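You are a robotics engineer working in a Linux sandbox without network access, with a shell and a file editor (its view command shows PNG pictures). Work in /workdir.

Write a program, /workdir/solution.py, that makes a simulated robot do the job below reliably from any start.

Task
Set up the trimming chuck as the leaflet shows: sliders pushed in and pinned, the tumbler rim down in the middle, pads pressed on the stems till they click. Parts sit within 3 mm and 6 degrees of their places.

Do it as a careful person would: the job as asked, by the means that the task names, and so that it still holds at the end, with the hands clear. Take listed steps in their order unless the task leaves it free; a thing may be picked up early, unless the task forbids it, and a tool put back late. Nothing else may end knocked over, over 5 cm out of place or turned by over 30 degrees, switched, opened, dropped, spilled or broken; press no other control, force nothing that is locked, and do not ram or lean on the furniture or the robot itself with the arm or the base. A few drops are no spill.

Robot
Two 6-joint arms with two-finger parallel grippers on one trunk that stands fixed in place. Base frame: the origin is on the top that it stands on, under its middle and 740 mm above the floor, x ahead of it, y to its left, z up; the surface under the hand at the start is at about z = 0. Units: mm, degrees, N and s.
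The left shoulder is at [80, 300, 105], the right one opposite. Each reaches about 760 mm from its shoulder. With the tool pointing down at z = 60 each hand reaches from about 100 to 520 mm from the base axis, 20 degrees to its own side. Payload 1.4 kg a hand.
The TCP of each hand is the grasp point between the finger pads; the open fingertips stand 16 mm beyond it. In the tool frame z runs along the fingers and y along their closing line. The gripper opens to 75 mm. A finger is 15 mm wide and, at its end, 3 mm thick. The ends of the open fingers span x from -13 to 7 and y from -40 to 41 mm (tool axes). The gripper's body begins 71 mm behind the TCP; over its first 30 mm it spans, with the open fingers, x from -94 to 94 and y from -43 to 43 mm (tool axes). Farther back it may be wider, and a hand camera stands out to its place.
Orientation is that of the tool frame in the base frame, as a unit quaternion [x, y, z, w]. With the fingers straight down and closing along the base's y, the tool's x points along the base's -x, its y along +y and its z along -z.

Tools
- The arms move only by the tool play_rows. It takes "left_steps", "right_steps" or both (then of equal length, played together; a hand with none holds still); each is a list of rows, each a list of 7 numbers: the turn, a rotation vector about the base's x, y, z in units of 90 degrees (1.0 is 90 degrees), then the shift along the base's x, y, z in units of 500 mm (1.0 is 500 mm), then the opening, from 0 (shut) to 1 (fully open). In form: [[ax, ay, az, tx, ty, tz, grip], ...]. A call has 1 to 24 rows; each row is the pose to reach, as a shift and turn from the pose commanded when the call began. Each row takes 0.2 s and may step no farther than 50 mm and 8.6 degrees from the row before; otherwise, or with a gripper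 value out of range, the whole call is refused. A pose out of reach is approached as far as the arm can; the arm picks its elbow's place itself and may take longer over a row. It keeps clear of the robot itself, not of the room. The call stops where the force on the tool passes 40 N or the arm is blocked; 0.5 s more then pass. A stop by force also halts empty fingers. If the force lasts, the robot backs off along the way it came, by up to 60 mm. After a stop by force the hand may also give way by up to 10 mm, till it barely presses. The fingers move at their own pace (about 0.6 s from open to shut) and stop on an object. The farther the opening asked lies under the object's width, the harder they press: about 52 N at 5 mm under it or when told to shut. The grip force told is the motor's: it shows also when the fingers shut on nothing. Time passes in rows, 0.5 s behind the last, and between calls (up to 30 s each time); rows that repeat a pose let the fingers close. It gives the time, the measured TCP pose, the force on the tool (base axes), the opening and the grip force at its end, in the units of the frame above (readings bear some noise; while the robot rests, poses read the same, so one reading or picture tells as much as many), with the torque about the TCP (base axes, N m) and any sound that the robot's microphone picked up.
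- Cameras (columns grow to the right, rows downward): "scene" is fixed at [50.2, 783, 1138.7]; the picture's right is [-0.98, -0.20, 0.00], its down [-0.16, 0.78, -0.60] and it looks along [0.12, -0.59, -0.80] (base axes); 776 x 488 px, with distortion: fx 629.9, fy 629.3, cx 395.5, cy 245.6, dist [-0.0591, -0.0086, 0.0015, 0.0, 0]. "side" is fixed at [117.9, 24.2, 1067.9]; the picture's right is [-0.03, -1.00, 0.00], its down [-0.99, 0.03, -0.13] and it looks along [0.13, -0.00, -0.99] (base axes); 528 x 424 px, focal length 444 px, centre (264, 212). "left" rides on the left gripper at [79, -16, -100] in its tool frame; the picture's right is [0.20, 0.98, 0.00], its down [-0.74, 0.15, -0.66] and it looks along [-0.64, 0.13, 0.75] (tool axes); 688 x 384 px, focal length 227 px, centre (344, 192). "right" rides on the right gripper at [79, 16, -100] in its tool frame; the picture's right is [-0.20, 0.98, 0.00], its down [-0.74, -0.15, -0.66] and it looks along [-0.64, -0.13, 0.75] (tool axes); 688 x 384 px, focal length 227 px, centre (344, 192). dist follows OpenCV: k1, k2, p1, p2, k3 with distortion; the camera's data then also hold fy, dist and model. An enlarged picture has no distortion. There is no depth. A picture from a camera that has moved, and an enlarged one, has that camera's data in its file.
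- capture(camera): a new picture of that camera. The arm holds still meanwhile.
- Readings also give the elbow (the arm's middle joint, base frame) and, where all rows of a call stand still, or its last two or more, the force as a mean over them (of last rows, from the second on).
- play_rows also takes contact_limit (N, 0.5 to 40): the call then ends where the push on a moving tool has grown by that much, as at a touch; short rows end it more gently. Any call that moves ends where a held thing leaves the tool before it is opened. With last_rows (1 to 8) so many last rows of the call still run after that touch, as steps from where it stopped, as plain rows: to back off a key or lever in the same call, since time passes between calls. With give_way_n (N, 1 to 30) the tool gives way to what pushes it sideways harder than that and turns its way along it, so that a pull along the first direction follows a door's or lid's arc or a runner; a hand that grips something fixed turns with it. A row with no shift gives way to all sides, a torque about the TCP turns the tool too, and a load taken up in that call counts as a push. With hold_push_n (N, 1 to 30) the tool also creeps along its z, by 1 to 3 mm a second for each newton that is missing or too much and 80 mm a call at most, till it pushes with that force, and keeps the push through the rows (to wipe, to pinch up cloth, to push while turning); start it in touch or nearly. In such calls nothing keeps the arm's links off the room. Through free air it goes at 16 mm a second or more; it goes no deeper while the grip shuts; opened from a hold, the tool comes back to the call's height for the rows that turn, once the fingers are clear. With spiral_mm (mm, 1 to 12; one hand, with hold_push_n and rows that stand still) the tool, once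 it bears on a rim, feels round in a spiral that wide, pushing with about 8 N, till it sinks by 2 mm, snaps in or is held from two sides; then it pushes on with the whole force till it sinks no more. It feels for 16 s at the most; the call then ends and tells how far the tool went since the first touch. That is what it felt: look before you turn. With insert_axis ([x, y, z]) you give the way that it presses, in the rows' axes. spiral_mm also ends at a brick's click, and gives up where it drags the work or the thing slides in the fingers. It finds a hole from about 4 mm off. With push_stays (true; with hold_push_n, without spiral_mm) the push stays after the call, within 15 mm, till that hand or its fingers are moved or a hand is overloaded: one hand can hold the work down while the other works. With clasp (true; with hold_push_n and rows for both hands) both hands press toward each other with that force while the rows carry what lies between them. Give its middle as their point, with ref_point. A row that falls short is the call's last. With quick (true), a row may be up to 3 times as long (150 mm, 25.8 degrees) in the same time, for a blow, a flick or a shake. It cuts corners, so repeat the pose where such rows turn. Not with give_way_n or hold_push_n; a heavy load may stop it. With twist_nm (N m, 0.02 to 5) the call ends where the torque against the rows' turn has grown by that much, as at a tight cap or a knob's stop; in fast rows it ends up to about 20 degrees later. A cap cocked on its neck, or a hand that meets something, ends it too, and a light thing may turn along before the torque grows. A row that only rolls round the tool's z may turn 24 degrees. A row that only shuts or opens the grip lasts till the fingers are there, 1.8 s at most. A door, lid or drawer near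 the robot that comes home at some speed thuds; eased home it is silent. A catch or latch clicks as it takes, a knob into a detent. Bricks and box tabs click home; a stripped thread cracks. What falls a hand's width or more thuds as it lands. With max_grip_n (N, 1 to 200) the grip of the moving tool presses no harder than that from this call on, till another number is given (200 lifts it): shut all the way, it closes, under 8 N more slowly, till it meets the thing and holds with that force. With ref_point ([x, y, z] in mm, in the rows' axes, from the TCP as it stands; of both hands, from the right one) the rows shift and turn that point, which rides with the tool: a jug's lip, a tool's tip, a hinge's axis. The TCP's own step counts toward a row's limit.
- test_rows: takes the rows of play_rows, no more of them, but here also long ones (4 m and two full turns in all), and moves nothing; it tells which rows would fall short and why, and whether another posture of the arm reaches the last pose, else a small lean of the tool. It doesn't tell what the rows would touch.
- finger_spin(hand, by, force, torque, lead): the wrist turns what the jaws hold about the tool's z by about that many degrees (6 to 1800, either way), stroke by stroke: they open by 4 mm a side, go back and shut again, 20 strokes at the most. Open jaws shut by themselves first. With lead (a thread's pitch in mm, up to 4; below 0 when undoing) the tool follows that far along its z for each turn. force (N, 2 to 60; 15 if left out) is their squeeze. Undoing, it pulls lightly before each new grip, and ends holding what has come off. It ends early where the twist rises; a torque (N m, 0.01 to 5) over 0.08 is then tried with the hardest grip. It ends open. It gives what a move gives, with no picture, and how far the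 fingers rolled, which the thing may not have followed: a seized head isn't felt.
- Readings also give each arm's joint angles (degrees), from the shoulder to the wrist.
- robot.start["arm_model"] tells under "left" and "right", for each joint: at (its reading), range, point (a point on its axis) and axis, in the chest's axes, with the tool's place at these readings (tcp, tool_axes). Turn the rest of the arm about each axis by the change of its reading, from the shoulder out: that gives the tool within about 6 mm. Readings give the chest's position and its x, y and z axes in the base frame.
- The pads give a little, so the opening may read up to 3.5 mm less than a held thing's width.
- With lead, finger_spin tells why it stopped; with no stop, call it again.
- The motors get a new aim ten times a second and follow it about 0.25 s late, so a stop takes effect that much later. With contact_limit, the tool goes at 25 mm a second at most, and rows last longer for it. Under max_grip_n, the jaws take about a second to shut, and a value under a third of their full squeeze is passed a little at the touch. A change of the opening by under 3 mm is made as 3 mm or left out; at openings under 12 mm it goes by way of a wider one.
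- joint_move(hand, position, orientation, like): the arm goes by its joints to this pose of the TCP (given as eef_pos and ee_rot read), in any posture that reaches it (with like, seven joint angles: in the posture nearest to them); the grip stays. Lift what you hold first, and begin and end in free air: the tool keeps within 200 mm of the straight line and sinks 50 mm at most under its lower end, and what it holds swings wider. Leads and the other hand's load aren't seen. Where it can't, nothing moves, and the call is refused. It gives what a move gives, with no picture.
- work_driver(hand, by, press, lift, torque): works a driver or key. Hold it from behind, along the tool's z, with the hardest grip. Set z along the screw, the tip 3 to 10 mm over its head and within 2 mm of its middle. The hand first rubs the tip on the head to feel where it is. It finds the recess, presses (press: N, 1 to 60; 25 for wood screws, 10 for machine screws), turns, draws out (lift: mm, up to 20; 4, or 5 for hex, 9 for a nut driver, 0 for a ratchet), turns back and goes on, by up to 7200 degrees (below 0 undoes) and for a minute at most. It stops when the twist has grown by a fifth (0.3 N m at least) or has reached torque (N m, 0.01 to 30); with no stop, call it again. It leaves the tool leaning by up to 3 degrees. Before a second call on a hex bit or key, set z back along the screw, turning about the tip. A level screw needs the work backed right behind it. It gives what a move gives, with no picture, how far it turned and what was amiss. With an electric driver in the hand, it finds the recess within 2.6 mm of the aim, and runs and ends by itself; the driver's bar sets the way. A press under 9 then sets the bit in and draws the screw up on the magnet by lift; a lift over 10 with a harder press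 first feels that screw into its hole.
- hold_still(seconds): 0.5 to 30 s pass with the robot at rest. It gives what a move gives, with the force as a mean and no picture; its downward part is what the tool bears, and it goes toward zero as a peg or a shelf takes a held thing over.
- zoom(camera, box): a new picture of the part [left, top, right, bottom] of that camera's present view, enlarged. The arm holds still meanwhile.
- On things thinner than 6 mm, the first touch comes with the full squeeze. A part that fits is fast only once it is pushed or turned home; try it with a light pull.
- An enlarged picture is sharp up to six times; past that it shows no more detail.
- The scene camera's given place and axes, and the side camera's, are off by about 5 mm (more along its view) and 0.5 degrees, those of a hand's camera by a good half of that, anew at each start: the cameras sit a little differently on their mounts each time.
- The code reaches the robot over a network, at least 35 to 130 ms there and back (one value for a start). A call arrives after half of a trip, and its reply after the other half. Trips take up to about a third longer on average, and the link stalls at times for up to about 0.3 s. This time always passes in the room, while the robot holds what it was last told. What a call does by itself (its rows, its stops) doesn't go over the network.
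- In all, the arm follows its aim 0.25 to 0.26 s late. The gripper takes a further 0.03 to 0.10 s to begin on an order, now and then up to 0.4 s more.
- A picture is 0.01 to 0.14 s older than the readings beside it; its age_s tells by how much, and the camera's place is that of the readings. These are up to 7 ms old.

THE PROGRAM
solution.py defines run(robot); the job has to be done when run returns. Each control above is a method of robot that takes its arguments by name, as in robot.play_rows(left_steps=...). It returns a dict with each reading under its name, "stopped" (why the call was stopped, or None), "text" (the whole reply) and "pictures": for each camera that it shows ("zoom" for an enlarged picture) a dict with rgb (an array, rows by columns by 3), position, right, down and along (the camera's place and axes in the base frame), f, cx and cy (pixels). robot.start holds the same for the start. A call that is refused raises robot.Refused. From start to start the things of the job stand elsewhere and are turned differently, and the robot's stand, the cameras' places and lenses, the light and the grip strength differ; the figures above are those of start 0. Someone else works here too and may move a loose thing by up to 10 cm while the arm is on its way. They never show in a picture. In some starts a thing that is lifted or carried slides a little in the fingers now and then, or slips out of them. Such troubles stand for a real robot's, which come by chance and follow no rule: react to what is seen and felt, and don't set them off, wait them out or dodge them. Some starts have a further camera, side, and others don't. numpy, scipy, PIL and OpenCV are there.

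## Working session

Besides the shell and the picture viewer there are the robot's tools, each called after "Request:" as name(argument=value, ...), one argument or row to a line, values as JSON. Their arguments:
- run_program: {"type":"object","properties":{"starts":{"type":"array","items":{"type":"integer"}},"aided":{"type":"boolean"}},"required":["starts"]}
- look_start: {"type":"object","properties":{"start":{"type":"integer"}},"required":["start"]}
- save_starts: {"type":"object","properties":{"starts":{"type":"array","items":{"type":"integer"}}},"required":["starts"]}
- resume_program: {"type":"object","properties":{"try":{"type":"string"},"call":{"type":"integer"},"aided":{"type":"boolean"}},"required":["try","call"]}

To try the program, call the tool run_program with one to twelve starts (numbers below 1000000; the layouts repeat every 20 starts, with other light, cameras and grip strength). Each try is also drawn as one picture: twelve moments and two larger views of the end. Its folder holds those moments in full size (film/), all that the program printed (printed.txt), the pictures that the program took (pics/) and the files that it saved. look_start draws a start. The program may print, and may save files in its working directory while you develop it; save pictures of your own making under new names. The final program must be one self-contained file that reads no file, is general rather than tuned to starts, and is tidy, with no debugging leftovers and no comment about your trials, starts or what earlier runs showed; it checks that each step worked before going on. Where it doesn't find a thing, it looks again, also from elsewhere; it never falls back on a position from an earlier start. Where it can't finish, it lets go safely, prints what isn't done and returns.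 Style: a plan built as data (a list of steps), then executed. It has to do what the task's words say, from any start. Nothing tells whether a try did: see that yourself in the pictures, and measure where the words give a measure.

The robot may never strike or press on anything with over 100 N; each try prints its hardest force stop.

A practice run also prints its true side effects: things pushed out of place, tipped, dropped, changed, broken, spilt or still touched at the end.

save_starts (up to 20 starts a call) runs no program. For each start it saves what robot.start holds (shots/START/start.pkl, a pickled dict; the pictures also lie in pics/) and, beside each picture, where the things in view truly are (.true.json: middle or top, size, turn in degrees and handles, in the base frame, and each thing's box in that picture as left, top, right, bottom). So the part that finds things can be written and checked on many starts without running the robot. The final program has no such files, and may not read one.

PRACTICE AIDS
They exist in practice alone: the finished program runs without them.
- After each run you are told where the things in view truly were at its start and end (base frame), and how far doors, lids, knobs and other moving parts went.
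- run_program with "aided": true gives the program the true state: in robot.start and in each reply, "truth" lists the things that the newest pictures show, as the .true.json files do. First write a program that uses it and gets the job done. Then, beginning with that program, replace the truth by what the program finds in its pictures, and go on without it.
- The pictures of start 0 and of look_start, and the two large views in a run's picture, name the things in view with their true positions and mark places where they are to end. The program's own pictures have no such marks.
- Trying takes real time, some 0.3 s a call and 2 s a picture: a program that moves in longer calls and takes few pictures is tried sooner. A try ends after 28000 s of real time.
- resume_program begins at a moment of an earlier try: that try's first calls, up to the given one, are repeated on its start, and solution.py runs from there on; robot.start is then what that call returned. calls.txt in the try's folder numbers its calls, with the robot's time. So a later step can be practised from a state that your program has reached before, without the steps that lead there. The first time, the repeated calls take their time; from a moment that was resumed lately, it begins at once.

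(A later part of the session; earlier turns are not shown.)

```bash
cd /workdir; cat src/j_work.py src/k_main.py
```

```text
# ---------------------------------------------------------------- taking parts and setting them down

PINCH = np.array([0, 0, 9.0])
MISSES = np.array([(0, 0, 0), (0, 0, 0), (1.2, 0, 0), (-0.6, 1, 0), (-0.6, -1, 0)])


def pinched(kind, hold, seen):
    """A part's pose in the tool frame once the fingers have centred and squared it."""
    meant = inverse(hold.tool)
    change = motion(kind, meant, seen)
    step = np.r_[turn_vector(change) * Y, (carry(change, PINCH) - PINCH) * [1, 0, 1]]
    return moved(meant, step, PINCH)


class Fitter(Cell):
    """The cell's handiwork."""

    def __init__(self, robot):
        super().__init__(robot)
        self.oriented = self.reviewed = self.upset = False

    def free_seats(self, kind):
        return [seat_goal(kind, seat) for seat in range(len(kind.seats)) if not self.seated(kind, seat)]

    def next_grasp(self, kind):
        """The best next move for a kind: a part to its seat or a stage nearer to it, or something else out of the way.

        What lies on the plate goes first, before more is built up round it."""
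        self.search(KINDS)
        for part in self.loose(kind):
            if part.merit < 0.7 and kind.tint or kind is PAD and part.facing < 0.3 and part.at[2, 2] < 0.5:
                self.revisit(part)
        if not self.loose(kind) and self.free_seats(kind):
            self.unseen = SEARCH_GRID
            self.search([kind])
        parts, goals = self.loose(kind), self.free_seats(kind)
        if not parts:
            raise Setback(f"a {kind.name} is nowhere to be seen")
        parts = [part for part in parts if ground_under(part.middle()) == PLATE_TOP] or parts
        for part in parts:
            seat = seat_entered(kind, part.at)
            if seat is not None:
                parts, goals = [part], [seat_goal(kind, seat)]
                break
        planners = [Planner(self, part) for part in parts]
        grasps = itertools.chain([assign(planners, goals)], (planner.by_stopovers(goals) for planner in planners),
                                 (self.aside(planner.part) for planner in planners if planner.is_cornered()),
                                 map(self.aside, self.in_the_way(parts, goals)))
        grasp = next(filter(None, grasps), None)
        if grasp is None:
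            for part in parts:
                self.forget(part)
            for arm in self.arms:
                arm.caution = max(arm.caution - 6, -12)
            raise Setback(f"no hand can bring a {kind.name} to its place")
        return grasp

    def aside(self, part):
        """A grasp that takes a part to a free place, or None."""
        for roughly in (False, True):
            planner = Planner(self, part, roughly)
            goals = planner.level_places() if roughly else planner.stopovers(BOARD_SPOTS)
            grasp = planner.straight_to([goal for goal in goals if offset(part.kind, goal.at, part.at)[0] > 40])
            if grasp:
                return grasp
        return None

    def in_the_way(self, parts, goals):
        """The loose parts that lie near these parts or goals, the nearest first."""
        def distance(other):
            places = [goal.landing[:3, 3] for goal in goals] + [part.middle() for part in parts if part is not other]
            return np.linalg.norm((places - other.middle())[:, :2], axis=1).min()

        return [other for other in sorted((part for kind in KINDS for part in self.loose(kind)), key=distance)
                if distance(other) < 100 and all(differ(other.kind, other.at, hole, 4, 8) for hole in other.kind.racked)]

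    def take(self, grasp):
        """Closes a hand on a part. Gives False, with nothing touched, where a close look calls for a new plan."""
        arm, part, kind, hold, tool = grasp.arm, grasp.part, grasp.part.kind, grasp.hold, grasp.tool
        arm.grip = min(FULL_OPENING, hold.width + APPROACH_GAP)
        self.travel(arm, arm.calibration.joints(drawn_back(tool, STANDOFF)))
        for lowered in (False, True):
            planned = part.at
            there = self.study(arm, part) and part.seat is None and not differ(kind, planned, part.at, 8, 10)
            tool = motion(kind, planned, part.at) @ tool
            way = [drawn_back(tool, 0.5), drawn_back(tool, 15)]
            if not there or tightness(arm, way, hold.width, APPROACH_GAP - 2, self.obstacles(part), 0.8) == math.inf:
                if lowered:
                    arm.back_off(-STANDOFF * arm.tool()[:3, 2])
                arm.mishaps += [grasp.tool] * (part not in self.parts)
                return False
            if not lowered:
                arm.glide(drawn_back(tool, 24), rest=0)
                arm.sag = 0.5 * (arm.meant - arm.q)
                arm.glide(tool, 4)
        if np.linalg.norm(carry(arm.tool(), PINCH) - carry(tool, PINCH)) > 1.8:
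            arm.settle(tool, carry(tool, PINCH), 1.2)
        in_hand = pinched(kind, hold, inverse(arm.tool()) @ part.at)
        self.reviewed = False
        arm.set_grip(0, max_grip_n=kind.squeeze)
        print('   closed',arm.opening,arm.reply[arm.side+'_grip_force'],(in_hand@hold.tool)[:3,3])  #DBG
        if not (-13 if hold.askew else -5) < arm.opening - hold.width < 3:
            part.views = []
            arm.set_grip(hold.width + APPROACH_GAP)
            raise Setback(f"the fingers didn't close on the {kind.name}")
        arm.load, part.holder, part.in_hand, part.clicked = part, arm, in_hand, False
        part.width, part.askew = hold.width, hold.askew
        return True

    def regard(self, arm, *points):
        """Looks at the held part, and at some points beside it, to learn just how it sits in the fingers."""
        part, kind = arm.load, arm.load.kind
        if not arm.still_holds():
            raise Setback(f"the {kind.name} has slipped out")
        wide, close = self.look(arm, np.vstack([part.corners(), *points]))
        tool, views = arm.tool(), [self.screened(close, part)]
        pivot, expected = carry(tool, PINCH), part.place()
        fit = refit(kind, expected, views, belief((0.3, 2, 0.3), (1, 0.25, 0.7), tool[:3, :3]), 2, pivot)
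        if fit.support < 0.78:
            prior = belief((0.5, 8, 0.5), (3, 0.4, 3), tool[:3, :3])
            slid = [moved(expected, np.r_[tool[:3, 1] * math.radians(degrees), tool[:3, :3] @ (x, 0, z)], pivot)
                    for degrees in (0, -15, 15) for x, z in ((0, 0), (-5, 0), (5, 0), (0, 6), (0, 12))]
            other = max((refit(kind, at, views, prior, 3, pivot) for at in slid), key=lambda fit: fit.support * fit.count ** 0.3)
            fit = other if other.support > fit.support + 0.12 else fit
        ch=inverse(tool)@motion(kind,expected,fit.at)@tool; print('   regard %.2f'%fit.support,fit.count,carry(ch,PINCH)-PINCH,np.degrees(turn_vector(ch)),'trim',LOG[-1]['views'][0].camera[:3,3]-LOG[-1]['guess'][:3,3])  #DBG
        LOG[-1]['fitted']=[(kind.name,fit.at)]  #DBG
        if fit.support > 0.45 and not part.askew:
            part.in_hand = inverse(tool) @ fit.at
        self.notice(wide)

    def tool_for(self, arm, at):
        """The tool's pose at which its load has this pose."""
        return motion(arm.load.kind, arm.load.place(), at) @ arm.tool()

    def bring(self, arm, goals):
        """Carries the load to a little above one of the goals, and gives that goal; None where it gets to none."""
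        part = arm.load
        for _ in range(4):
            planner, hold = Planner(self, part), Hold(inverse(part.in_hand), part.width, 0, part.askew)
            tools, aims, choice = planner.ways_to_put(arm, hold, planner.free(goals))
            if choice.best[0] == math.inf:
                print('   cannot bring',len(goals),len(planner.free(goals)),choice.bound)  #DBG
                return None
            tool, goal = tools[choice.best[1]], aims[choice.best[1]]
            self.travel(arm, arm.calibration.joints(shifted(tool, goal.way()[1])))
            self.regard(arm)
            distance, degrees = apart(tool, self.tool_for(arm, goal.at))
            if distance < 3 and degrees < 4 and planner.free([goal]):
                return goal
        return None

    def set_down(self, arm, goal):
        """Lowers the load from above a goal till it rests there."""
        arm.glide(self.tool_for(arm, shifted(goal.at, 10 * Z)), 5, 0)
        arm.sag = 0.5 * (arm.meant - arm.q)
        arm.glide(self.tool_for(arm, goal.at), 2)
        arm.press(self.tool_for(arm, goal.at), arm.load.in_hand[:3, 3], -1.5 * Z)
        arm.relax()

    def insert(self, arm, goal):
        """Lowers the load from above a goal into its mouth, and on to the landing."""
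        part, kind = arm.load, arm.load.kind
        for miss in MISSES:
            landing = shifted(goal.landing, miss)
            above, mouth = shifted(landing, (goal.depth + 7) * Z), shifted(landing, (goal.depth + 2.5) * Z)
            if part.place()[2, 3] > above[2, 3] + 20:
                arm.glide(self.tool_for(arm, shifted(above, 8 * Z)), 7, 0)
            arm.approach(self.tool_for(arm, above), above[:3, 3], 0.8)
            self.regard(arm, mouth[:3, 3] - 6 * Z)
            arm.settle(self.tool_for(arm, mouth), mouth[:3, 3], 0.7)
            tool = self.tool_for(arm, landing)
            arm.glide(tool, max(1.8, goal.depth / 10))
            print('     slid',arm.tool()[:3,3]-tool[:3,3])  #DBG
            if arm.press(tool, part.in_hand[:3, 3], -min(kind.pushes[0], 5) * Z) < goal.depth - 2.5:
                return
            arm.relax()
            arm.back_off(8 * Z, 3, 0)
        self.give_up(kind, goal)

    def drive(self, arm, goal):
        """Pushes the load, which is on its way into a seat, home.

        One that stays well short is taken out again, unless it snaps on: that would pull out what it sits on."""
        part, kind = arm.load, arm.load.kind
        way_out = kind.way_out(goal.seat)
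        along, bearing = -unit(way_out), -2.5 * Z * bool(kind.slide)
        for push in kind.pushes:
            tool = shifted(arm.tool(), along * (along @ (goal.at - part.place())[:3, 3]))
            if kind.slide:
                arm.relax()
                arm.follow(arm.line(tool, 3), lead=arm.lead_for(bearing, part.middle()))
            arm.press(tool, PINCH, push * along, bearing)
            if part.clicked or not kind.clicks:
                self.pressed.add((kind, goal.seat))
            elif push < kind.pushes[-1]:
                continue
            arm.relax()
            self.regard(arm)
            print('   held at',(inverse(goal.at)@part.place())[:3,3])  #DBG
            short = along @ (goal.at - part.place())[:3, 3]
            if short < (1.4 if push < kind.pushes[-1] else 3.5) or kind.clicks and (part.clicked or short < kind.depth - 3):
                return
        arm.back_off(way_out * (1 + 2 / np.linalg.norm(way_out)) - (part.place() - goal.at)[:3, 3], 3)
        self.give_up(kind, goal)

    def give_up(self, kind, goal):
        """Ends a try to put a part in. Where a pin won't go, its slider is to be pushed in anew."""
        if kind is PIN and goal.seat is not None and self.seated(SLIDER, goal.seat):
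            self.pressed.discard((SLIDER, goal.seat))
            self.seated(SLIDER, goal.seat).seat = None
        raise Setback(f"the {kind.name} didn't go in")

    def let_go(self, arm, goal):
        """Opens the hand, draws it back, and looks where the part has come to rest."""
        part = arm.load
        part.at = part.place() if goal.depth else goal.settled
        arm.load, part.holder, part.views = None, None, []
        arm.set_grip(part.width + RELEASE_GAP)
        arm.back_off(-35 * arm.tool()[:3, 2])
        if self.hidden(part, arm.camera()) > self.hidden(part, shifted(part.at, 200 * Z)) + 0.3:
            self.revisit(part)
        else:
            self.study(arm, part)

    def put(self, arm, *choices):
        """Puts the load at a goal out of the first choice that it can get to, else down anywhere."""
        part = arm.load
        seat = seat_entered(part.kind, part.place())
        if seat is not None:
            goal = seat_goal(part.kind, seat)
        else:
            if self.obstacles().hand_room(arm, arm.q, part.width, part.skin_in_hand()) < 8:
                arm.back_off(LIFT * Z, 6, 0)
            planner = Planner(self, part)
            choices += (planner.stopovers(PLATE_SPOTS + BOARD_SPOTS), planner.level_places())[part.askew:]
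            goal = next(filter(None, (self.bring(arm, goals) for goals in choices)), None)
            if goal is None:
                raise Setback(f"there is no place for the {part.kind.name}")
            print(' put',part.kind.name,goal.seat,goal.at[:3,3],'tilt %.0f'%angle(goal.at[:3,2],Z))  #DBG
            (self.insert if goal.depth else self.set_down)(arm, goal)
        if goal.seat is not None:
            self.drive(arm, goal)
        self.let_go(arm, goal)

    def recover(self):
        """After a setback: finds out whether a hand has lost its part, gets empty hands clear, and looks again."""
        for arm in self.arms:
            if arm.is_parked() or not self.oriented:
                continue
            arm.mishaps.append(arm.tool())
            if arm.load:
                arm.set_grip(0)
                if arm.still_holds():
                    continue
                print(f"The {arm.load.kind.name} has slipped out of the {arm.side} hand.")
                self.forget(arm.load)
                arm.load = None
            arm.set_grip(max(arm.grip, arm.opening + RELEASE_GAP))
            if self.obstacles().hand_room(arm, arm.q, arm.opening) < 12:
                arm.back_off(-35 * arm.tool()[:3, 2])
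            self.notice(self.look(arm)[0])

    # ------------------------------------------------------------ the steps of the job

    def take_stock(self):
        """Finds the chuck and all parts."""
        if not self.oriented:
            self.get_bearings()
            self.oriented = True
        self.search(KINDS)
        self.wary = False

    def mount(self, kind):
        """Brings one more part of a kind to its seat, or the work a move nearer to that."""
        for arm in self.arms:
            if arm.load:
                again = arm.load.kind is kind and sum(apart(arm.tool(), old)[0] < 70 for old in arm.mishaps) < 3
                return self.put(arm, self.free_seats(kind) if again else [])
        grasp = self.next_grasp(kind)
        print(' take',grasp.part.kind.name,grasp.part.middle(),grasp.arm.side,'to',grasp.goal.seat,'cost %.1f lean %.0f'%(grasp.cost,angle(grasp.hold.tool[:3,2],-Z)))  #DBG
        if self.take(grasp):
            self.put(grasp.arm, [grasp.goal], self.free_seats(kind) if grasp.part.kind is kind else [])

    def review(self):
        """Looks the whole chuck over from two sides, and once more at any part that doesn't show as it should."""
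        views = []
        for _ in range(2):
            arm, q = self.vantage(np.array([0, 0, 70.0]), 95, avoid=[view.hand[1] for view in views])
            if arm is None:
                raise Setback("there is no view of the chuck")
            self.travel(arm, q)
            views.append(self.look(arm, np.vstack([part.corners() for part in self.parts if part.seat is not None]))[1])
        for part in [part for part in self.parts if part.seat is not None]:
            kind, home = part.kind, part.kind.seats[part.seat]
            fit = refit(kind, part.at, [self.screened(view, part) for view in views], belief(1, 1), 2)
            print('   review',kind.name,part.seat,'%.2f'%fit.support,fit.count,(inverse(home)@fit.at)[:3,3],'%.1f'%offset(kind,home,fit.at)[1])  #DBG
            bears_pad = kind is STEM and self.seated(PAD, part.seat)
            if not bears_pad and (fit.support < 0.6 or differ(kind, fit.at, home, 2.2, 4.5)):
                self.revisit(part)
        self.reviewed = True

    def revisit(self, part):
        """Studies a part from where it shows best."""
        arm, q = self.vantage(part.middle(), 80, watch=part)
        if arm is None:
            raise Setback(f"there is no view of a {part.kind.name}")
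        self.travel(arm, q)
        self.study(arm, part)

    def empty_hands(self):
        """Puts what a hand still holds in a free place."""
        for arm in self.arms:
            if arm.load:
                self.put(arm)

    def release(self):
        """Lowers what a hand still holds till it is about to touch something, and lets it go there."""
        for arm in self.arms:
            if arm.load:
                part, obstacles = arm.load, self.obstacles()
                down = arm.line(shifted(arm.tool(), -200 * Z), 3, whole=False)
                arm.follow(list(itertools.takewhile(lambda q: obstacles.hand_room(arm, q, part.width, part.skin_in_hand()) > 0, down)))
                self.let_go(arm, Goal(part.place(), LIFT))

    def withdraw(self):
        """Takes the hands clear of the work."""
        for arm in self.arms:
            arm.grip = FULL_OPENING if arm.is_parked() else arm.grip
            self.park(arm)


# ---------------------------------------------------------------- the plan

class Step:
    """A piece of the job: what it is called, how to work at it, and how to tell that it is done."""

    def __init__(self, name, work, is_done, goes=12):
        self.name, self.work, self.is_done, self.goes = name, work, is_done, goes


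LEAFLET_ORDER = [(SLIDER, "push slider {} in"), (PIN, "pin slider {}"), (STEM, "set stem {} in its slider"),
                 (TUMBLER, "set the tumbler rim down in the middle"), (PAD, "press pad {} on till it clicks")]


def mounted(kind, count, cell):
    return len(kind.seats) - len(cell.free_seats(kind)) >= count


def make_plan():
    return [
        Step("find the chuck and the parts", Fitter.take_stock, lambda cell: not cell.wary, goes=3),
        *(Step(words.format(count), functools.partial(Fitter.mount, kind=kind), functools.partial(mounted, kind, count))
          for kind, words in LEAFLET_ORDER for count in range(1, len(kind.seats) + 1)),
        Step("check the chuck", Fitter.review, lambda cell: cell.reviewed, goes=4),
    ]


def hands_empty(cell):
    return not any(arm.load for arm in cell.arms)


def make_ending():
    """Steps that are all tried, however far the job has got."""
    return [
        Step("put down what is held", Fitter.empty_hands, hands_empty, goes=2),
        Step("let go", Fitter.release, hands_empty, goes=2),
        Step("take the hands clear", Fitter.withdraw, lambda cell: all(arm.is_parked() for arm in cell.arms), goes=4),
    ]


def execute(cell, plan):
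    """Works at the first step that isn't done, till all are done or one has used up its goes."""
    while True:
        step = next((step for step in plan if not step.is_done(cell)), None)
        if step is None or step.goes == 0:
            return
        step.goes -= 1
        try:
            if cell.upset:
                cell.recover()
                cell.upset = False
            step.work(cell)
        except Exception as trouble:
            if not isinstance(trouble,Setback): import traceback; print(' ',traceback.format_exc()[-700:])  #DBG
            print(f"Trouble with '{step.name}': {trouble}")
            cell.upset = True
        if not cell.upset and not cell.wary: checkpoint(cell,str(cell.robot.n))  #DBG


def run(robot):
    cell, plan, ending = Fitter(robot), make_plan(), make_ending()
    cell = restore(robot) or cell  #DBG
    execute(cell, plan)
    for step in ending:
        execute(cell, [step])
    undone = [step.name for step in plan + ending if not step.is_done(cell)]
    print("Not done: " + "; ".join(undone) if undone else "The chuck is set up.")
```

```bash
cd /workdir; cat src/i_plan.py; cat src/g_room.py
```

```text
# ---------------------------------------------------------------- choosing a grasp

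STANDOFF, LIFT, APPROACH_GAP, RELEASE_GAP = 48.0, 30.0, 15.0, 9.0
PLATE_SPOTS = [[(-76, 0)]]
BOARD_SPOTS = [[(-95, 150), (-95, 215), (-25, 185), (45, 185), (-95, 275)],
               [(-95, -150), (-95, -215), (-25, -250), (45, -250), (-95, -275)]]


def drawn_back(tool, mm):
    return shifted(tool, -mm * tool[:3, 2])


def motion(kind, at, goal):
    """The motion that takes a part from one pose to another, with no needless turn of a round part about its axis."""
    if not kind.round:
        return goal @ inverse(at)
    rotation = onto(at[:3, 2], goal[:3, 2])
    return pose(rotation, goal[:3, 3] - rotation @ at[:3, 3])


def strain(arm, tools, opening):
    """How awkward each of these poses is for an arm; endless where it can't take it or the hand would meet the ground."""
    q = arm.calibration.joints(tools)
    spare = slack(arm.side, q)
    able = (spare > 3) & (tools[:, 2, 2] < -0.3)
    corners = hand_shape(round(opening)).corners @ tools[able, :3, :3].transpose(0, 2, 1) + tools[able, None, :3, 3]
    able[able] = (corners[..., 2] > ground_under(corners) + 1).all(1)
    cost = 5 / np.maximum(spare, 1) + 3 * (1 + tools[:, 2, 2]) + abs(q[:, 4:]) @ (1 / 2, 1 / 3) + 4 * np.maximum(0, -q[:, 2] - 0.6)
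    for mishap in arm.mishaps:
        alike = (tools[:, :3, :3] * mishap[:3, :3]).sum((1, 2)) > 2.8
        cost += np.exp(-np.linalg.norm(tools[:, :3, 3] - mishap[:3, 3], axis=1) / 40) * (1.5 + 2.5 * alike)
    return np.where(able, cost, math.inf)


def tightness(arm, tools, width, gap, obstacles, leeway=0.0):
    """How cramped the hand is at worst: open by a gap in each pose, and shut in the first; endless where it doesn't fit."""
    room = 6.0
    for tool, opening in [(tool, width + gap) for tool in tools] + [(tools[0], width)]:
        q = arm.calibration.joints(tool)
        room = obstacles.hand_room(arm, q, opening, enough=room) if slack(arm.side, q) > 2 - leeway else -math.inf
        if room < -leeway:
            return math.inf
    return 5 / (max(room, 0) + 1)


class Choice:
    """Tool poses to choose from, each with what it costs; their room is checked only when it matters."""

    def __init__(self, costs, check):
        self.costs, self.check = costs, check
        self.bound = costs.min(initial=math.inf)

    def best(self):
        """The least cost, and the number of the pose that has it."""
        best = (math.inf, -1)
        for k in np.argsort(self.costs)[:60]:
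            if self.costs[k] + 1 < best[0]:
                best = min(best, (self.costs[k] + self.check(k), k))
        return best


class Goal:
    """Where a part is to be put: it comes down on the landing, is then moved to at, and rests as settled once let go."""

    def __init__(self, at, rise, depth=0.0, seat=None, landing=None, settled=None, cost=0.0):
        self.at, self.rise, self.depth, self.seat, self.cost = at, rise, depth, seat, cost
        self.landing = at if landing is None else landing
        self.settled = at if settled is None else settled

    def way(self):
        """Some shifts from the goal that lie on the way to it."""
        slide = (self.landing - self.at)[:3, 3]
        return [0 * Z, slide + self.rise * Z, slide + self.rise / 2 * Z] + [slide, slide / 2] * bool(slide.any())


def seat_goal(kind, seat):
    at = kind.seats[seat]
    return Goal(at, kind.rise, kind.depth, seat, shifted(at, kind.slide * at[:3, 0]))


def resting(kind, rotation, spot):
    """The pose in which a part, turned so, touches the ground with its middle over a spot."""
    place = np.r_[spot, 0] - rotation @ kind.shape.middle
    place[2] = ground_under(np.array(spot)) - (kind.shape.corners @ rotation[2]).min()
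    return pose(rotation, place)


def rough_holds(part):
    """Holds from all sides that fit a part as it lies, whether or not it is any use so."""
    kind, holds = part.kind, []
    points = carry(part.at, kind.skin)
    reach = (kind.shape.corners - kind.shape.middle).max(0) * (Z if kind.round else X)
    for share, heading, lean, across in itertools.product((0, -0.5, 0.5), range(0, 360, 15), (0, 20, -20, 35), (2, -2, 5.5)):
        tool = hand_pose(carry(part.at, kind.shape.middle + share * reach), heading, lean) @ pose(None, (-across, 0, -12.5))
        local = carry(inverse(tool), points)
        held = local[(local[:, 2] < FINGERTIP) & (local[:, 0] < 7) & (local[:, 0] > local[:, 2] - 20)]
        if len(held) and local[:, 2].min() > -55:
            left, right = (held[held[:, 1] * s > (held[:, 1] * s).max() - 0.7].mean(0) for s in (1, -1))
            width, skew = left[1] - right[1], angle(left - right, Y)
            if 4 < width < FULL_OPENING - 12 and skew < 40:
                tool = inverse(part.at) @ shifted(tool, tool[:3, 1] * (left + right)[1] / 2)
                holds.append(Hold(tool, width, skew / 6 + abs(across - 2) / 2 + 2 * abs(share) + abs(lean) / 20, askew=True))
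    return holds


class Grasp:
    def __init__(self, cost, arm, part, hold, tool, goal):
        self.cost, self.arm, self.part, self.hold, self.tool, self.goal = cost, arm, part, hold, tool, goal


class Planner:
    """Finds ways to move one part among the others, by the holds of its kind or else roughly."""

    def __init__(self, cell, part, roughly=False):
        self.arms, self.part, self.kind = cell.arms, part, part.kind
        self.holds, self.spins = (rough_holds(part), HERE[None]) if roughly else (part.kind.holds, part.kind.spins)
        self.obstacles = cell.obstacles(part)
        self.others = [other for other in cell.parts if other is not part]

    def free(self, goals):
        """The goals that no loose part blocks."""
        def blocks(other, goal):
            if other.seat is not None or np.linalg.norm(other.middle() - goal.at[:3, 3]) > 160:
                return False
            points = np.vstack([carry(goal.at, self.kind.skin) + shift for shift in goal.way()])
            return other.kind.shape.gap(carry(inverse(other.at), points)).min() < 1.5

        return [goal for goal in goals if not any(blocks(other, goal) for other in self.others)]

    def ways_to_take(self, arm, hold, at):
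        tools = at @ self.spins @ hold.tool

        def check(k):
            way = [drawn_back(tools[k], mm) for mm in (0, 12, 28, STANDOFF)] + [shifted(tools[k], LIFT * Z)]
            return tightness(arm, way, hold.width, APPROACH_GAP, self.obstacles)

        return tools, Choice(strain(arm, tools, hold.width + APPROACH_GAP), check)

    def ways_to_put(self, arm, hold, goals):
        tools = (np.reshape([goal.at for goal in goals], (-1, 1, 4, 4)) @ (self.spins @ hold.tool)).reshape(-1, 4, 4)
        goals = np.repeat(goals, len(self.spins))

        def check(k):
            way = [shifted(tools[k], shift) for shift in goals[k].way()] + [drawn_back(tools[k], mm) for mm in (15, 35)]
            return tightness(arm, way, hold.width, RELEASE_GAP, self.obstacles, 1.2 * bool(self.part.holder))

        costs = [math.inf if hold.askew and goal.depth else goal.cost for goal in goals]
        return tools, goals, Choice(costs + strain(arm, tools, hold.width + RELEASE_GAP), check)

    def puts(self, goals):
        """For each arm and hold that may serve, the ways to put the part at one of these goals."""
        goals = self.free(goals)
        puts = [(arm, hold, *self.ways_to_put(arm, hold, goals)[1:]) for arm in self.arms for hold in self.holds]
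        return [put for put in puts if put[-1].bound < math.inf]

    def grasp(self, at, puts):
        """The handiest way to take the part from a pose so that the same hold serves to put it down, or None."""
        options = [(arm, hold, goals, put, *self.ways_to_take(arm, hold, at)) for arm, hold, goals, put in puts]
        bounds = [hold.cost + put.bound + take.bound for _, hold, _, put, _, take in options]
        least, best = math.inf, None
        for k in np.argsort(bounds):
            arm, hold, goals, put, tools, take = options[k]
            if bounds[k] + 2 < least and take.best[0] < math.inf and hold.cost + take.best[0] + put.best[0] < least:
                least = hold.cost + take.best[0] + put.best[0]
                best = Grasp(least, arm, self.part, hold, tools[take.best[1]], goals[put.best[1]])
        return best

    def straight_to(self, goals):
        return self.grasp(self.part.at, self.puts(goals))

    def is_cornered(self):
        return self.straight_to(self.stopovers(PLATE_SPOTS + BOARD_SPOTS)) is None

    def by_stopovers(self, goals):
        """A grasp that takes the part to a place from which it gets to one of the goals in one move, or in two; or None."""
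        puts = self.puts(goals)
        for _ in range(2):
            stopovers, onward = self.stopovers(PLATE_SPOTS + BOARD_SPOTS), {}
            for goal in stopovers:
                key = (goal.settled[:3, 2 * self.kind.round:].round(2) + 0).tobytes()
                if key not in onward:
                    onward[key] = self.grasp(goal.settled, puts)
                goal.cost += onward[key].cost / 2 if onward[key] else math.inf
            puts = self.puts([goal for goal in stopovers if goal.cost < math.inf])
            grasp = self.grasp(self.part.at, puts)
            if grasp:
                return grasp
        return None

    def stopovers(self, areas, rests=None):
        """Places to put the part for a while: its rack, and the freest spot of each area, the nearer to upright the better."""
        kind = self.kind
        middles = np.array([other.middle()[:2] for other in self.others] + [(1000, 0)])
        goals = [Goal(at, LIFT, 14.0) for at in kind.racked]
        for spots in areas:
            spot = max(spots, key=lambda spot: min(np.linalg.norm(middles - spot, axis=1).min(), 110))
            for rest in rests or [rest for rest in kind.rests[::1 if kind.round else 2] if rest[2, 2] > -0.3]:
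                rights_itself = rest[2, 2] > 0.7 and not kind.racked
                settled = resting(kind, onto(rest[:, 2], Z) @ rest if rights_itself else rest, spot)
                if rests or rights_itself or abs(rest[2, 2]) < 0.2:
                    goals.append(Goal(resting(kind, rest, spot), LIFT, settled=settled, cost=angle(rest[:, 2], Z) / 20))
        return goals

    def level_places(self):
        """Free places for the part, tipped just as it is now."""
        return self.stopovers(BOARD_SPOTS + PLATE_SPOTS, [about(Z, yaw) @ self.part.place()[:3, :3] for yaw in range(0, 360, 30)])


def assign(planners, goals):
    """The handiest grasp out of the best way to share some parts out among these goals, or None."""
    grasps = {(planner, goal): planner.straight_to([goal]) for planner in planners for goal in goals}
    count = min(len(planners), len(goals))
    sharings = [[grasps[pair] for pair in zip(some, order)] for some in itertools.combinations(planners, count)
                for order in itertools.permutations(goals, count)]
    best = min(sharings, key=lambda sharing: sum(grasp.cost if grasp else 25 for grasp in sharing))
    return min(filter(None, best), key=lambda grasp: grasp.cost, default=None)


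# ---------------------------------------------------------------- keeping clear

def body_rods(side):
    """The robot's pole, feet and other arm as rods, each with the distance that its controls keep a hand away."""
    rods = [((3, 0, 0), (3, 0, 60), 48), ((-9, 0, 110), (-120, 0, 500), 26), ((-50, 0, 280), (-120, 0, 500), 50)]
    for name, foot in ARM_FOOT.items():
        shoulder, elbow, knuckle = links(name, PARKED[name])[0][1:4]
        rods += [(foot * [1, 1, 0], foot, 53), (foot - (0, 72, 110), foot - (0, -72, 110), 67)]
        rods += [(shoulder, elbow, 70), (elbow, knuckle, 85)] * (name != side)
    return rods


BODY_RODS = {side: body_rods(side) for side in ARM_FOOT}
FINGER_BALLS = np.array([(-6, 13, 13, 3), (1, 4, -18, 17), (-42, 6, -47, 25)])
PALM_BALLS = np.array([(-65, 24, -63, 39), (-15, 29, -57, 35), (-44, 0, -130, 31), (80, 8, -111, 14), (-38, 0, -166, 31)])


def body_room(side, q, opening):
    """How much nearer to the robot itself its controls let an arm at these readings come."""
    (_, shoulder, elbow, knuckle, *_), _, tool = links(side, q)
    balls = np.vstack([FINGER_BALLS + [0, opening / 2, 0, 0], PALM_BALLS])
    balls = np.vstack([balls, balls * [1, -1, 1, 1]])
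    starts, ends, radii = map(np.array, zip((shoulder, elbow, 51), *BODY_RODS[side]))
    spans, offsets = ends - starts, np.vstack([carry(tool, balls[:, :3]), knuckle, (elbow + knuckle) / 2])[:, None] - starts
    along = np.clip((offsets * spans).sum(2) / (spans ** 2).sum(1), 0, 1)
    return (np.linalg.norm(offsets - along[..., None] * spans, axis=2) - radii - np.r_[balls[:, 3], 58, 25][:, None]).min()


class Obstacles:
    """Placed shapes that an arm has to keep clear of."""

    def __init__(self, placed):
        self.planes, middles, halves = [], [], []
        for shape, at, grown in placed:
            for block in shape.blocks:
                normals = block.planes[:, :3] @ at[:3, :3].T
                self.planes.append((normals, block.planes[:, 3] - normals @ at[:3, 3] - grown))
                corners = carry(at, block.corners)
                middles.append((corners.max(0) + corners.min(0)) / 2)
                halves.append((corners.max(0) - corners.min(0)) / 2 + grown)
        self.middles, self.halves = np.array(middles), np.array(halves)

    def room(self, points, needs, enough=12.0):
        """The least room that any point has beyond what it needs, counted up to enough."""
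        reach = needs.max() + enough
        low, high = points.min(0), points.max(0)
        near = (abs(self.middles - (low + high) / 2) < self.halves + (high - low) / 2 + reach).all(1)
        for k in np.flatnonzero(near):
            normals, offsets = self.planes[k]
            gaps = np.maximum((abs(points - self.middles[k]) - self.halves[k]).max(1), -50) - needs
            close = gaps < enough
            if close.any():
                enough = min(enough, np.maximum((points[close] @ normals.T + offsets).max(1) - needs[close], gaps[close]).min())
        return enough

    def hand_room(self, arm, q, opening, load=None, enough=12.0):
        """The room round an arm at these readings, and round what it carries (points in the tool frame)."""
        (_, _, elbow, knuckle, wrist, _), axes, tool = arm.calibration.links(q)
        points, needs = hand_skin(arm.side, round(opening))
        points = carry(tool, points)
        for group in (points[:, 2] < 60, points[:, 2] >= 60):
            if group.any():
                enough = self.room(points[group], needs[group], enough)
        if carry(inverse(arm.calibration.base), tool[:3, 3])[0] < 320:
            enough = min(enough, body_room(arm.side, q, opening) - arm.caution)
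        limbs = np.vstack([np.linspace(elbow, knuckle, 7), wrist, wrist + 45 * axes[4]])
        enough = self.room(limbs, np.full(len(limbs), 48.0), enough)
        if load is not None:
            enough = self.room(carry(tool, load), np.ones(len(load)), enough)
        return enough


LIFTS = np.radians([(0, *lift, 0, 0) for lift in ((-7, 0, 3), (-14, 0, 6), (0, -12, 8), (-18, 12, 4), (-24, 0, 8),
                                                  (0, -25, 16), (-30, 18, 4), (-38, 8, 8))])
DODGES = np.random.default_rng(0).normal((0, -0.1, -0.25, 0, 0, 0), (0.15, 0.25, 0.25, 0.3, 0.3, 0.4), (200, 6))
SWEEP = np.array([450, 450, 350, 250, 200, 130])


def route(arm, goal, obstacles, overhead):
    """Joint angles that lead an arm, with what it holds, to the goal through free air; None where none are found.

    It rises, crosses and comes down. A long crossing clears the overhead obstacles as well if it can.
    Where no plain lift serves, it tries ways out in all directions."""
    opening, load = max(arm.grip, arm.width()), arm.load and arm.load.skin_in_hand()
    low, high = (JOINT_RANGE[arm.side] + [0.05, -0.05]).T
    low[1] = math.radians(-45)
    start, end = tuple(arm.q), tuple(goal)
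    tight = {q: min(obstacles.hand_room(arm, np.array(q), opening, load) - 1, 10) for q in (start, end)}

    @functools.lru_cache(None)
    def clear(first, last, things):
        a, b = np.array(first), np.array(last)
        count = int(abs(b - a) @ SWEEP / 18) + 1
        coarse_first = sorted(range(1, count + 1), key=lambda k: -(k & -k))
        return all(things.hand_room(arm, a + k / count * (b - a), opening, load)
                   >= min(10, tight.get(first, 10) + k, tight.get(last, 10) + count - k) for k in coarse_first)

    def ways_out(q, lifts):
        vias = [tuple(np.clip(q + lift, low, high)) for lift in lifts] + [(q[0], *PARKED[arm.side][1:])]
        return [q] + [via for via in vias if clear(q, via, obstacles)][:25]

    far = apart(arm.tool(), arm.tool(goal))[0] > 90
    for lifts, crossing in [(LIFTS, overhead)] * bool(far) + [(LIFTS, obstacles), (DODGES, obstacles)]:
        ups, downs = ways_out(start, lifts), ways_out(end, lifts)
        for i, k in sorted(itertools.product(range(len(ups)), range(len(downs))), key=lambda pair: max(pair) + sum(pair)):
            if clear(ups[i], downs[k], crossing):
                return [np.array(q) for q in [ups[i]] * bool(i) + [downs[k]] * bool(k)] + [goal]
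    return None
```

```bash
cd /workdir; cat src/f_arm.py; cat exp/dbg_head.py exp/wrap.py exp/drop.py; cat drop.json; cat tools/env.py; cat /tmp/mk.py
```

```text
# ---------------------------------------------------------------- moving an arm

PARKED = {"left": np.radians([30, -22, 20, -24, 0, 0]), "right": np.radians([-30, -22, 20, -24, 0, 0])}
OUT_OF_REACH = "out of reach"


class Setback(Exception):
    """A move that didn't go as meant; the step that made it may be tried again."""


def joint_friction(q):
    """How far each joint usually trails its command while it turns."""
    return np.radians([0.3, 0.05, 0.1, 0.45, 0.42, 0.42] + [0, 0.8, 0.6, 0.3, 0, 0] * abs(gravity_levers(q)))


class Arm:
    """One arm: q is what its joints read, meant is where they should be, and aim is their command.

    The joints are soft and stick, so each is commanded past its goal by what it is known to trail."""

    STIFFNESS = np.array([80, 80, 80, 10, 10, 10.0])
    ROCKING = 1.4 * np.array([1, 1, -1, 1, -1, -1])

    def __init__(self, robot, side):
        self.robot, self.side = robot, side
        self.calibration = Calibration(side)
        self.trim = HERE
        self.cast = np.zeros(2)
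        self.grip = FULL_OPENING
        self.load = None
        self.mishaps, self.caution = [], 0.0
        self.sag, self.sense = np.zeros(6), np.zeros(6)
        self.read(robot.start)
        self.aim = self.meant = self.q

    def read(self, reply):
        told = pose(Rotation.from_quat(reply[self.side + "_ee_rot"]).as_matrix(), reply[self.side + "_eef_pos"])
        q = joints_for(self.side, told)
        self.q = q if np.isfinite(q).all() else self.q
        self.opening = reply[self.side + "_opening"]
        if self.load and any(sound in str(reply.get("heard")) for sound in ("click", "snap")):
            self.load.clicked = True
        self.reply = reply

    def tool(self, q=None):
        return self.trim @ self.calibration.links(self.q if q is None else q)[2]

    def camera(self):
        return self.tool() @ self.calibration.mount

    def width(self):
        """The true gap between the fingers."""
        return self.load.width if self.load and not self.load.askew else self.opening

    def still_holds(self):
        return self.opening > self.load.width / 2

    def is_parked(self):
        return abs(self.q - PARKED[self.side]).max() < 0.1

    def joints(self, tool, margin=1.5):
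        """The readings for a tool pose, or None where the arm can't take it."""
        q = self.calibration.joints(inverse(self.trim) @ tool)
        return q if slack(self.side, q) > margin else None

    def line(self, goal, step, whole=True):
        """Readings along a straight move of the tool: the whole of it, or as much as the arm reaches."""
        start = self.tool(self.meant)
        distance, degrees = apart(start, goal)
        count = int(max(distance / step, degrees / 4)) + 1
        path = (self.joints(between(start, goal, (k + 1) / count), 0) for k in range(count))
        path = list(itertools.takewhile(lambda q: q is not None, path))
        if whole and len(path) < count:
            raise Setback(f"the {self.side} arm can't reach")
        return path

    def rebase(self, rise=0.0):
        """Commands the arm to where it stands, so that its command is known again."""
        aim = self.q - np.radians([0, rise, 0, 0, 0, 0])
        told = tool_at(self.side, aim)
        try:
            self.read(self.robot.joint_move(hand=self.side, position=told[:3, 3].tolist(),
                                            orientation=Rotation.from_matrix(told[:3, :3]).as_quat().tolist()))
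        except self.robot.Refused:
            print(f"The {self.side} arm goes on from its last command.")
        self.aim = self.meant = aim

    def rows_between(self, start, end):
        for count in itertools.count(int(abs(end - start).max() / 0.12) + 1):
            rows = np.linspace(start, end, count + 1)
            tools = [tool_at(self.side, row) for row in rows]
            if (np.array([apart(a, b) for a, b in zip(tools, tools[1:])]) < (40, 7)).all():
                return list(rows[1:])

    def send(self, rows, options):
        """Plays some rows of joint angles; gives why they were cut short, or None."""
        start = tool_at(self.side, self.aim)
        steps = [[*turn_vector(p @ inverse(start)) / (math.pi / 2), *(p[:3, 3] - start[:3, 3]) / 500,
                  self.grip / FULL_OPENING] for p in (tool_at(self.side, row) for row in rows)]
        self.read(self.robot.play_rows(**{self.side + "_steps": np.array(steps).tolist()}, **options))
        self.aim = rows[-1]
        self.caution += 4 * ("would meet" in self.reply["text"])
        return self.reply["stopped"] or (OUT_OF_REACH if OUT_OF_REACH in self.reply["text"] else None)

    def play(self, aims, may_fall_short=False, **options):
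        """Commands the joints through these angles. Where they prove out of reach, it goes back the way it came."""
        rows = [self.aim]
        for aim in np.clip(np.reshape(aims, (-1, 6)), *JOINT_RANGE[self.side].T):
            rows += self.rows_between(rows[-1], aim)
        for first in range(1, len(rows), 24):
            reason = self.send(rows[first:first + 24], options)
            if reason:
                self.rebase()
                if may_fall_short and ("blocked" in reason or reason == OUT_OF_REACH):
                    return
                if reason == OUT_OF_REACH:
                    self.mishaps.append(self.tool(rows[-1]))
                    reached = abs(rows[:first + 24] - self.q).sum(1).argmin()
                    self.play(rows[max(reached - 1, 0)::-1], True)
                    self.meant = self.aim
                raise Setback(f"the {self.side} arm was stopped: {reason}")

    def follow(self, path, rest=1, lead=0.0):
        """Moves along joint angles, and waits some rows at their end."""
        aims = []
        for q in path:
            moving = abs(q - self.meant) > math.radians(0.08)
            self.sense = np.where(moving, np.sign(q - self.meant), self.sense)
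            self.meant = np.where(moving, q, self.meant)
            aims.append(q + self.sag + joint_friction(q) * self.sense + lead)
        self.play(aims + aims[-1:] * rest)

    def glide(self, goal, step=10, rest=1):
        self.follow(self.line(goal, step), rest)

    def back_off(self, shift, step=7, rest=1):
        self.follow(self.line(shifted(self.tool(), shift), step, whole=False), rest)

    def approach(self, goal, point, trust):
        """Comes down on a goal with a slight turn about a point, and gives by how much it misses that point.

        All joints slide all the way, so they always end on the same side of their play and friction.
        The miss is made up for from now on, by the share that trust gives."""
        end = self.line(goal, math.inf)[-1]
        axes = self.calibration.links(end)[1]
        twists = [np.radians([pitch, 1.2, roll]) @ axes[3:] for pitch in (0, 1.2, -1.2) for roll in (1.2, -1.2)]
        starts = [q for q in (self.joints(moved(goal, np.r_[twist, 8 * Z], point), 0) for twist in twists) if q is not None]
        start = max(starts, key=lambda q: min(0.016, *abs(end - q) * [1.8, 1, 1, 1, 1, 1]), default=end)
        self.follow([start, start, *np.linspace(start, end, 8)[1:]])
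        self.sag = self.sag + trust * np.clip(end - self.q, -0.012, 0.012)
        print('     approach',carry(self.tool() @ inverse(goal), point) - point,np.degrees(end-start))  #DBG
        return carry(self.tool() @ inverse(goal), point) - point

    def settle(self, goal, point, tolerance):
        """Comes down on a goal again and again till a point that rides with the tool is near enough."""
        for attempt in range(5):
            miss = self.approach(goal, point, 0.45 if attempt < 2 else 0.3)
            if math.hypot(miss[0], miss[1]) < tolerance * (1 + attempt / 5) and abs(miss[2]) < tolerance + 1.5:
                return
        if np.linalg.norm(miss) > 4.5:
            raise Setback(f"the {self.side} arm doesn't get where it should")

    def lead_for(self, force, point):
        """How far to command each joint past its place so that the tool pushes at a point with a force."""
        points, axes, _ = self.calibration.links(self.q)
        return np.cross(axes, point - points) @ force / 1000 / self.STIFFNESS

    def short_of(self, goal, along):
        return (goal[:3, 3] - self.tool()[:3, 3]) @ unit(along)

    def press(self, goal, point, push, bearing=0.0):
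        """Pushes at a point in the tool frame with a force, rocking a little, and keeps to the force's line through a goal."""
        self.meant = self.line(shifted(goal, -self.short_of(goal, push) * unit(push)), math.inf)[-1]
        self.sense = np.zeros(6)
        steady = self.meant + self.sag + self.lead_for(push + bearing, carry(self.tool(), point))
        rise = np.linspace(self.aim, steady, int(abs(steady - self.aim).max() / 0.02) + 2)[1:]
        self.play([*rise, *(steady + sign * self.ROCKING * joint_friction(self.q) for sign in (1, -1, 1, -1, 0.5, 0))], True)
        print('     press %.1f N short %.1f'%(np.linalg.norm(push),self.short_of(goal,push)),self.tool()[:3,3]-goal[:3,3],self.reply[self.side+'_ft_force'],self.reply.get('heard'))  #DBG
        return self.short_of(goal, push)

    def relax(self):
        """Takes the push off the tool where it stands."""
        self.meant, self.sense = self.q, np.zeros(6)
        self.play(list(np.linspace(self.aim, self.q, int(abs(self.aim - self.q).max() / 0.03) + 2)[1:]))

    def set_grip(self, opening, **options):
        self.grip = float(np.clip(opening, 0, FULL_OPENING))
        self.play([self.aim] * 3, **options)
import pickle,time,sys,os
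np.set_printoptions(precision=2,suppress=True,linewidth=200)
class Log:
    last=None
    def flush(s):
        if s.last is None: return
        l=dict(s.last); s.last=None
        l['views']=[dict(jpg=cv2.imencode('.jpg',v.rgb,[cv2.IMWRITE_JPEG_QUALITY,97,cv2.IMWRITE_JPEG_SAMPLING_FACTOR,cv2.IMWRITE_JPEG_SAMPLING_FACTOR_444])[1],f=v.f,cx=v.cx,cy=v.cy,camera=v.camera,cast=v.cast) for v in l['views']]
        l['fit']=vars(l['fit']); l['reply']={k:v for k,v in l['reply'].items() if k!='pictures'}
        with open('log.pkl','ab') as f: pickle.dump(l,f)
    def append(s,l): s.flush(); s.last=l; s.count=getattr(s,'count',0)+1
    def __getitem__(s,i): return s.last
LOG=Log()
CALLS=[]
class Spy:
    def __init__(s,r): s.r=r; s.start=r.start; s.Refused=r.Refused; s.n=0
    def __getattr__(s,name):
        f=getattr(s.r,name)
        def g(**k):
            s.n+=1
            r=f(**k); CALLS.append((s.n,name,{a:b for a,b in k.items() if 'steps' not in a},{a:b for a,b in r.items() if a!='pictures'})); return r
        return g
def dump_log():
    LOG.flush(); pickle.dump(CALLS,open('calls.pkl','wb'))
class Pk(pickle.Pickler):
    def persistent_id(s,o):
        if isinstance(o,Spy): return 'robot'
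        if isinstance(o,Kind): return 'K'+o.name
        if isinstance(o,Shape):
            for k in KINDS:
                if o is k.shape: return 'S'+k.name
        if isinstance(o,dict) and ('smooth' in o or 'shades' in o): return 'layers'
        if isinstance(o,dict) and 'time_s' in o: return 'reply'
    def reducer_override(s,o):
        if type(o).__module__=='<run_path>' and not isinstance(o,type): return (dict,(),) if False else NotImplemented
        return NotImplemented
def checkpoint(cell,name):
    import types; m=types.ModuleType('<run_path>'); m.__dict__.update(globals()); sys.modules[Cell.__module__]=m
def restore(robot):
    f='/workdir/resume.txt'
    if robot.start['time_s']<1: return None
    import types; m=types.ModuleType('<run_path>'); m.__dict__.update(globals()); sys.modules[Cell.__module__]=m
    class Up(pickle.Unpickler):
        def persistent_load(s,p):
            if p=='robot': return robot
            if p=='layers': return {}
            if p=='reply': return robot.start
            k=[k for k in KINDS if k.name==p[1:]][0]; return k if p[0]=='K' else k.shape
    path,n=open(f).read().split(); robot.n=int(n)
    c=Up(open('/workdir/'+path,'rb')).load()
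    if not hasattr(c,'pressed'): c.pressed={(p.kind,p.seat) for p in c.parts if p.seat is not None}
    return c
_out=None
def print(*a,**k):
    global _out
    import builtins
    if _out is None: _out=open('out.txt','w')
    builtins.print(*a,**k,file=_out,flush=True)
    if a and isinstance(a[0],str) and not a[0].startswith((' ','CK','fing')): builtins.print(*a,**k)
_run=run
def run(robot):
    try: _run(Spy(robot))
    finally: dump_log(); print('  cpu',time.process_time())
import json
_cfg=json.load(open('/workdir/drop.json'))
_st=dict(rng=None,part=None,left=None,count=0)
_swing=Cell.swing
def swing(self,arm,goal,rest):
    if _st['rng'] is None: _st['rng']=np.random.default_rng(int(abs(self.robot.start['left_eef_pos'][0]*1000+self.robot.start['right_eef_pos'][2]*77777+self.robot.start['left_ft_force'][2]*1313))+_cfg['seed'])
    rng=_st['rng']
    if arm.load and _st['count']<_cfg['most'] and rng.random()<_cfg['p'].get(arm.load.kind.name,0):
        _st['left']=rng.random()
    try: _swing(self,arm,goal,rest)
    finally: _st['left']=None
Cell.swing=swing
_approach=Arm.approach
def approach(self,*a):
    rng=_st['rng']
    if self.load and _st['count']<_cfg['most'] and rng.random()<_cfg.get('near',0)*_cfg['p'].get(self.load.kind.name,0): _st['left']=rng.random()*.3
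    try: return _approach(self,*a)
    finally: _st['left']=None
Arm.approach=approach
_send=Arm.send
def send(self,rows,options):
    if self.load and _st['left'] is not None:
        k=int(_st['left']*len(rows))+1; _st['left']=None; _st['count']+=1
        _send(self,rows[:k],options)
        print('DROP',self.load.kind.name,self.load.middle())
        g=self.grip; self.grip=min(75,self.opening+8); _send(self,[self.aim]*3,{}); self.grip=g; _send(self,[self.aim]*2,{})
        return 'the thing left the tool'
    return _send(self,rows,options)
Arm.send=send
_run=run
def run(robot):
    try: _run(Spy(robot))
    finally: dump_log(); print('  cpu',time.process_time())
{"seed":2,"most":2,"near":0.15,"p":{"stem":0.5}}
import glob,time,json,sys,os
LOG=[]
for f in sorted(glob.glob('/workdir/src/*.py')): exec(compile(open(f).read(),f,'exec'))
exec(open('/workdir/tools/dbg.py').read())
def rd(r,s): return pose(Rotation.from_quat(r[s+'_ee_rot']).as_matrix(),r[s+'_eef_pos'])
def mkview(d):
    v=View.__new__(View); v.rgb=cv2.imdecode(d['jpg'],1); v.f,v.cx,v.cy,v.camera=d['f'],d['cx'],d['cy'],d['camera']
    v.height,v.width=v.rgb.shape[:2]; v.screens=[]; v.layers={}; v.cast=d.get('cast',np.zeros(2)); return v
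def load(run,a=0,b=1e9):
    f=open(glob.glob(f'/workdir/runs/{run}*/log.pkl')[0],'rb'); lg=[]
    try:
        while 1: x=pickle.load(f); lg+=x if isinstance(x,list) else [x]
    except (EOFError,pickle.UnpicklingError): pass
    lg=[l for l in lg if a<=l.get('n',a)<=b]
    for l in lg:
        if 'views' in l:
            l['views']=[mkview(d) for d in l['views']]
            if 'tool' in l:
                for v in l['views']: v.screens=[(hand_shape(round(l.get('width',75))),l['tool'],1.0)]
    return lg
def loadck(path):
    import types; m=types.ModuleType('<run_path>'); m.__dict__.update(globals()); sys.modules['<run_path>']=m
    class FR: n=0
    class Up(pickle.Unpickler):
        def persistent_load(s,p):
            if p=='robot': return FR()
            if p in('layers','reply'): return {}
            k=[k for k in KINDS if k.name==p[1:]][0]; return k if p[0]=='K' else k.shape
    return Up(open(glob.glob('/workdir/runs/%s*/ck_%s.pkl'%path)[0],'rb')).load()
exec(open('/workdir/tools/env.py').read())
K={k.name:k for k in KINDS}
def screens(l,v):
    return v.behind((hand_shape(round(l['width'])),l['tool'],1.0),*[(K[n].shape,at,.3) for n,at,m,seat,held in l['parts'] if n!='stem' or seat is not None or any(not differ(STEM,at,h,4,8) for h in STEM.racked)])
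cases=[]
for run,a,b,p in (('034_start2',262,1100,(1,7,39)),('034_start4',215,600,(-66,-177,18)),('034_start4',425,520,(83.8,-110,18)),('034_start4',535,600,(-96,-214,18)),('034_start13',330,1500,(20,41,40)),('032_start15',275,560,(2,-3,39)),('034_start15',2000,3600,(-4,11,39)),('034_start15',2500,3600,(-96,-150,18))):
    p=np.array(p,float)
    L=[l for l in load(run,a,b) if screens(l,l['views'][0]).shows(p[None],30)[0] and distance_to(l['views'][0],p)<290]
    V=[screens(l,l['views'][0]) for l in L]
    if not V: print(run,p,'none'); continue
    near=sorted(V,key=lambda v:distance_to(v,p))[:8]
    fits=[refit(STEM,pose(onto(Z,d),p-30*d),near,belief(6,0.7)) for yaw in range(0,360,10) for t in ((90,) if p[2]<30 else (80,100)) for d in [about(Z,yaw)@about(Y,t)@Z]]
    f=max(fits,key=lambda f:f.support); print(run,len(V),p,carry(f.at,STEM.shape.middle).round(1),f.at[:3,2].round(2),round(f.support,2))
    V=V[::len(V)//25+1]
    cases.append((run,f.at,[(v.rgb,v.f,v.cx,v.cy,v.camera,v.cast,[(('hand',round(l['width'])) if i==0 else next(k.name for k in KINDS if k.shape is s),at,g) for i,(s,at,g) in enumerate(v.screens)]) for v,l in zip(V,L[::len(L)//25+1])]))
pickle.dump(cases,open('/workdir/tools/stemcases.pkl','wb'))
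```

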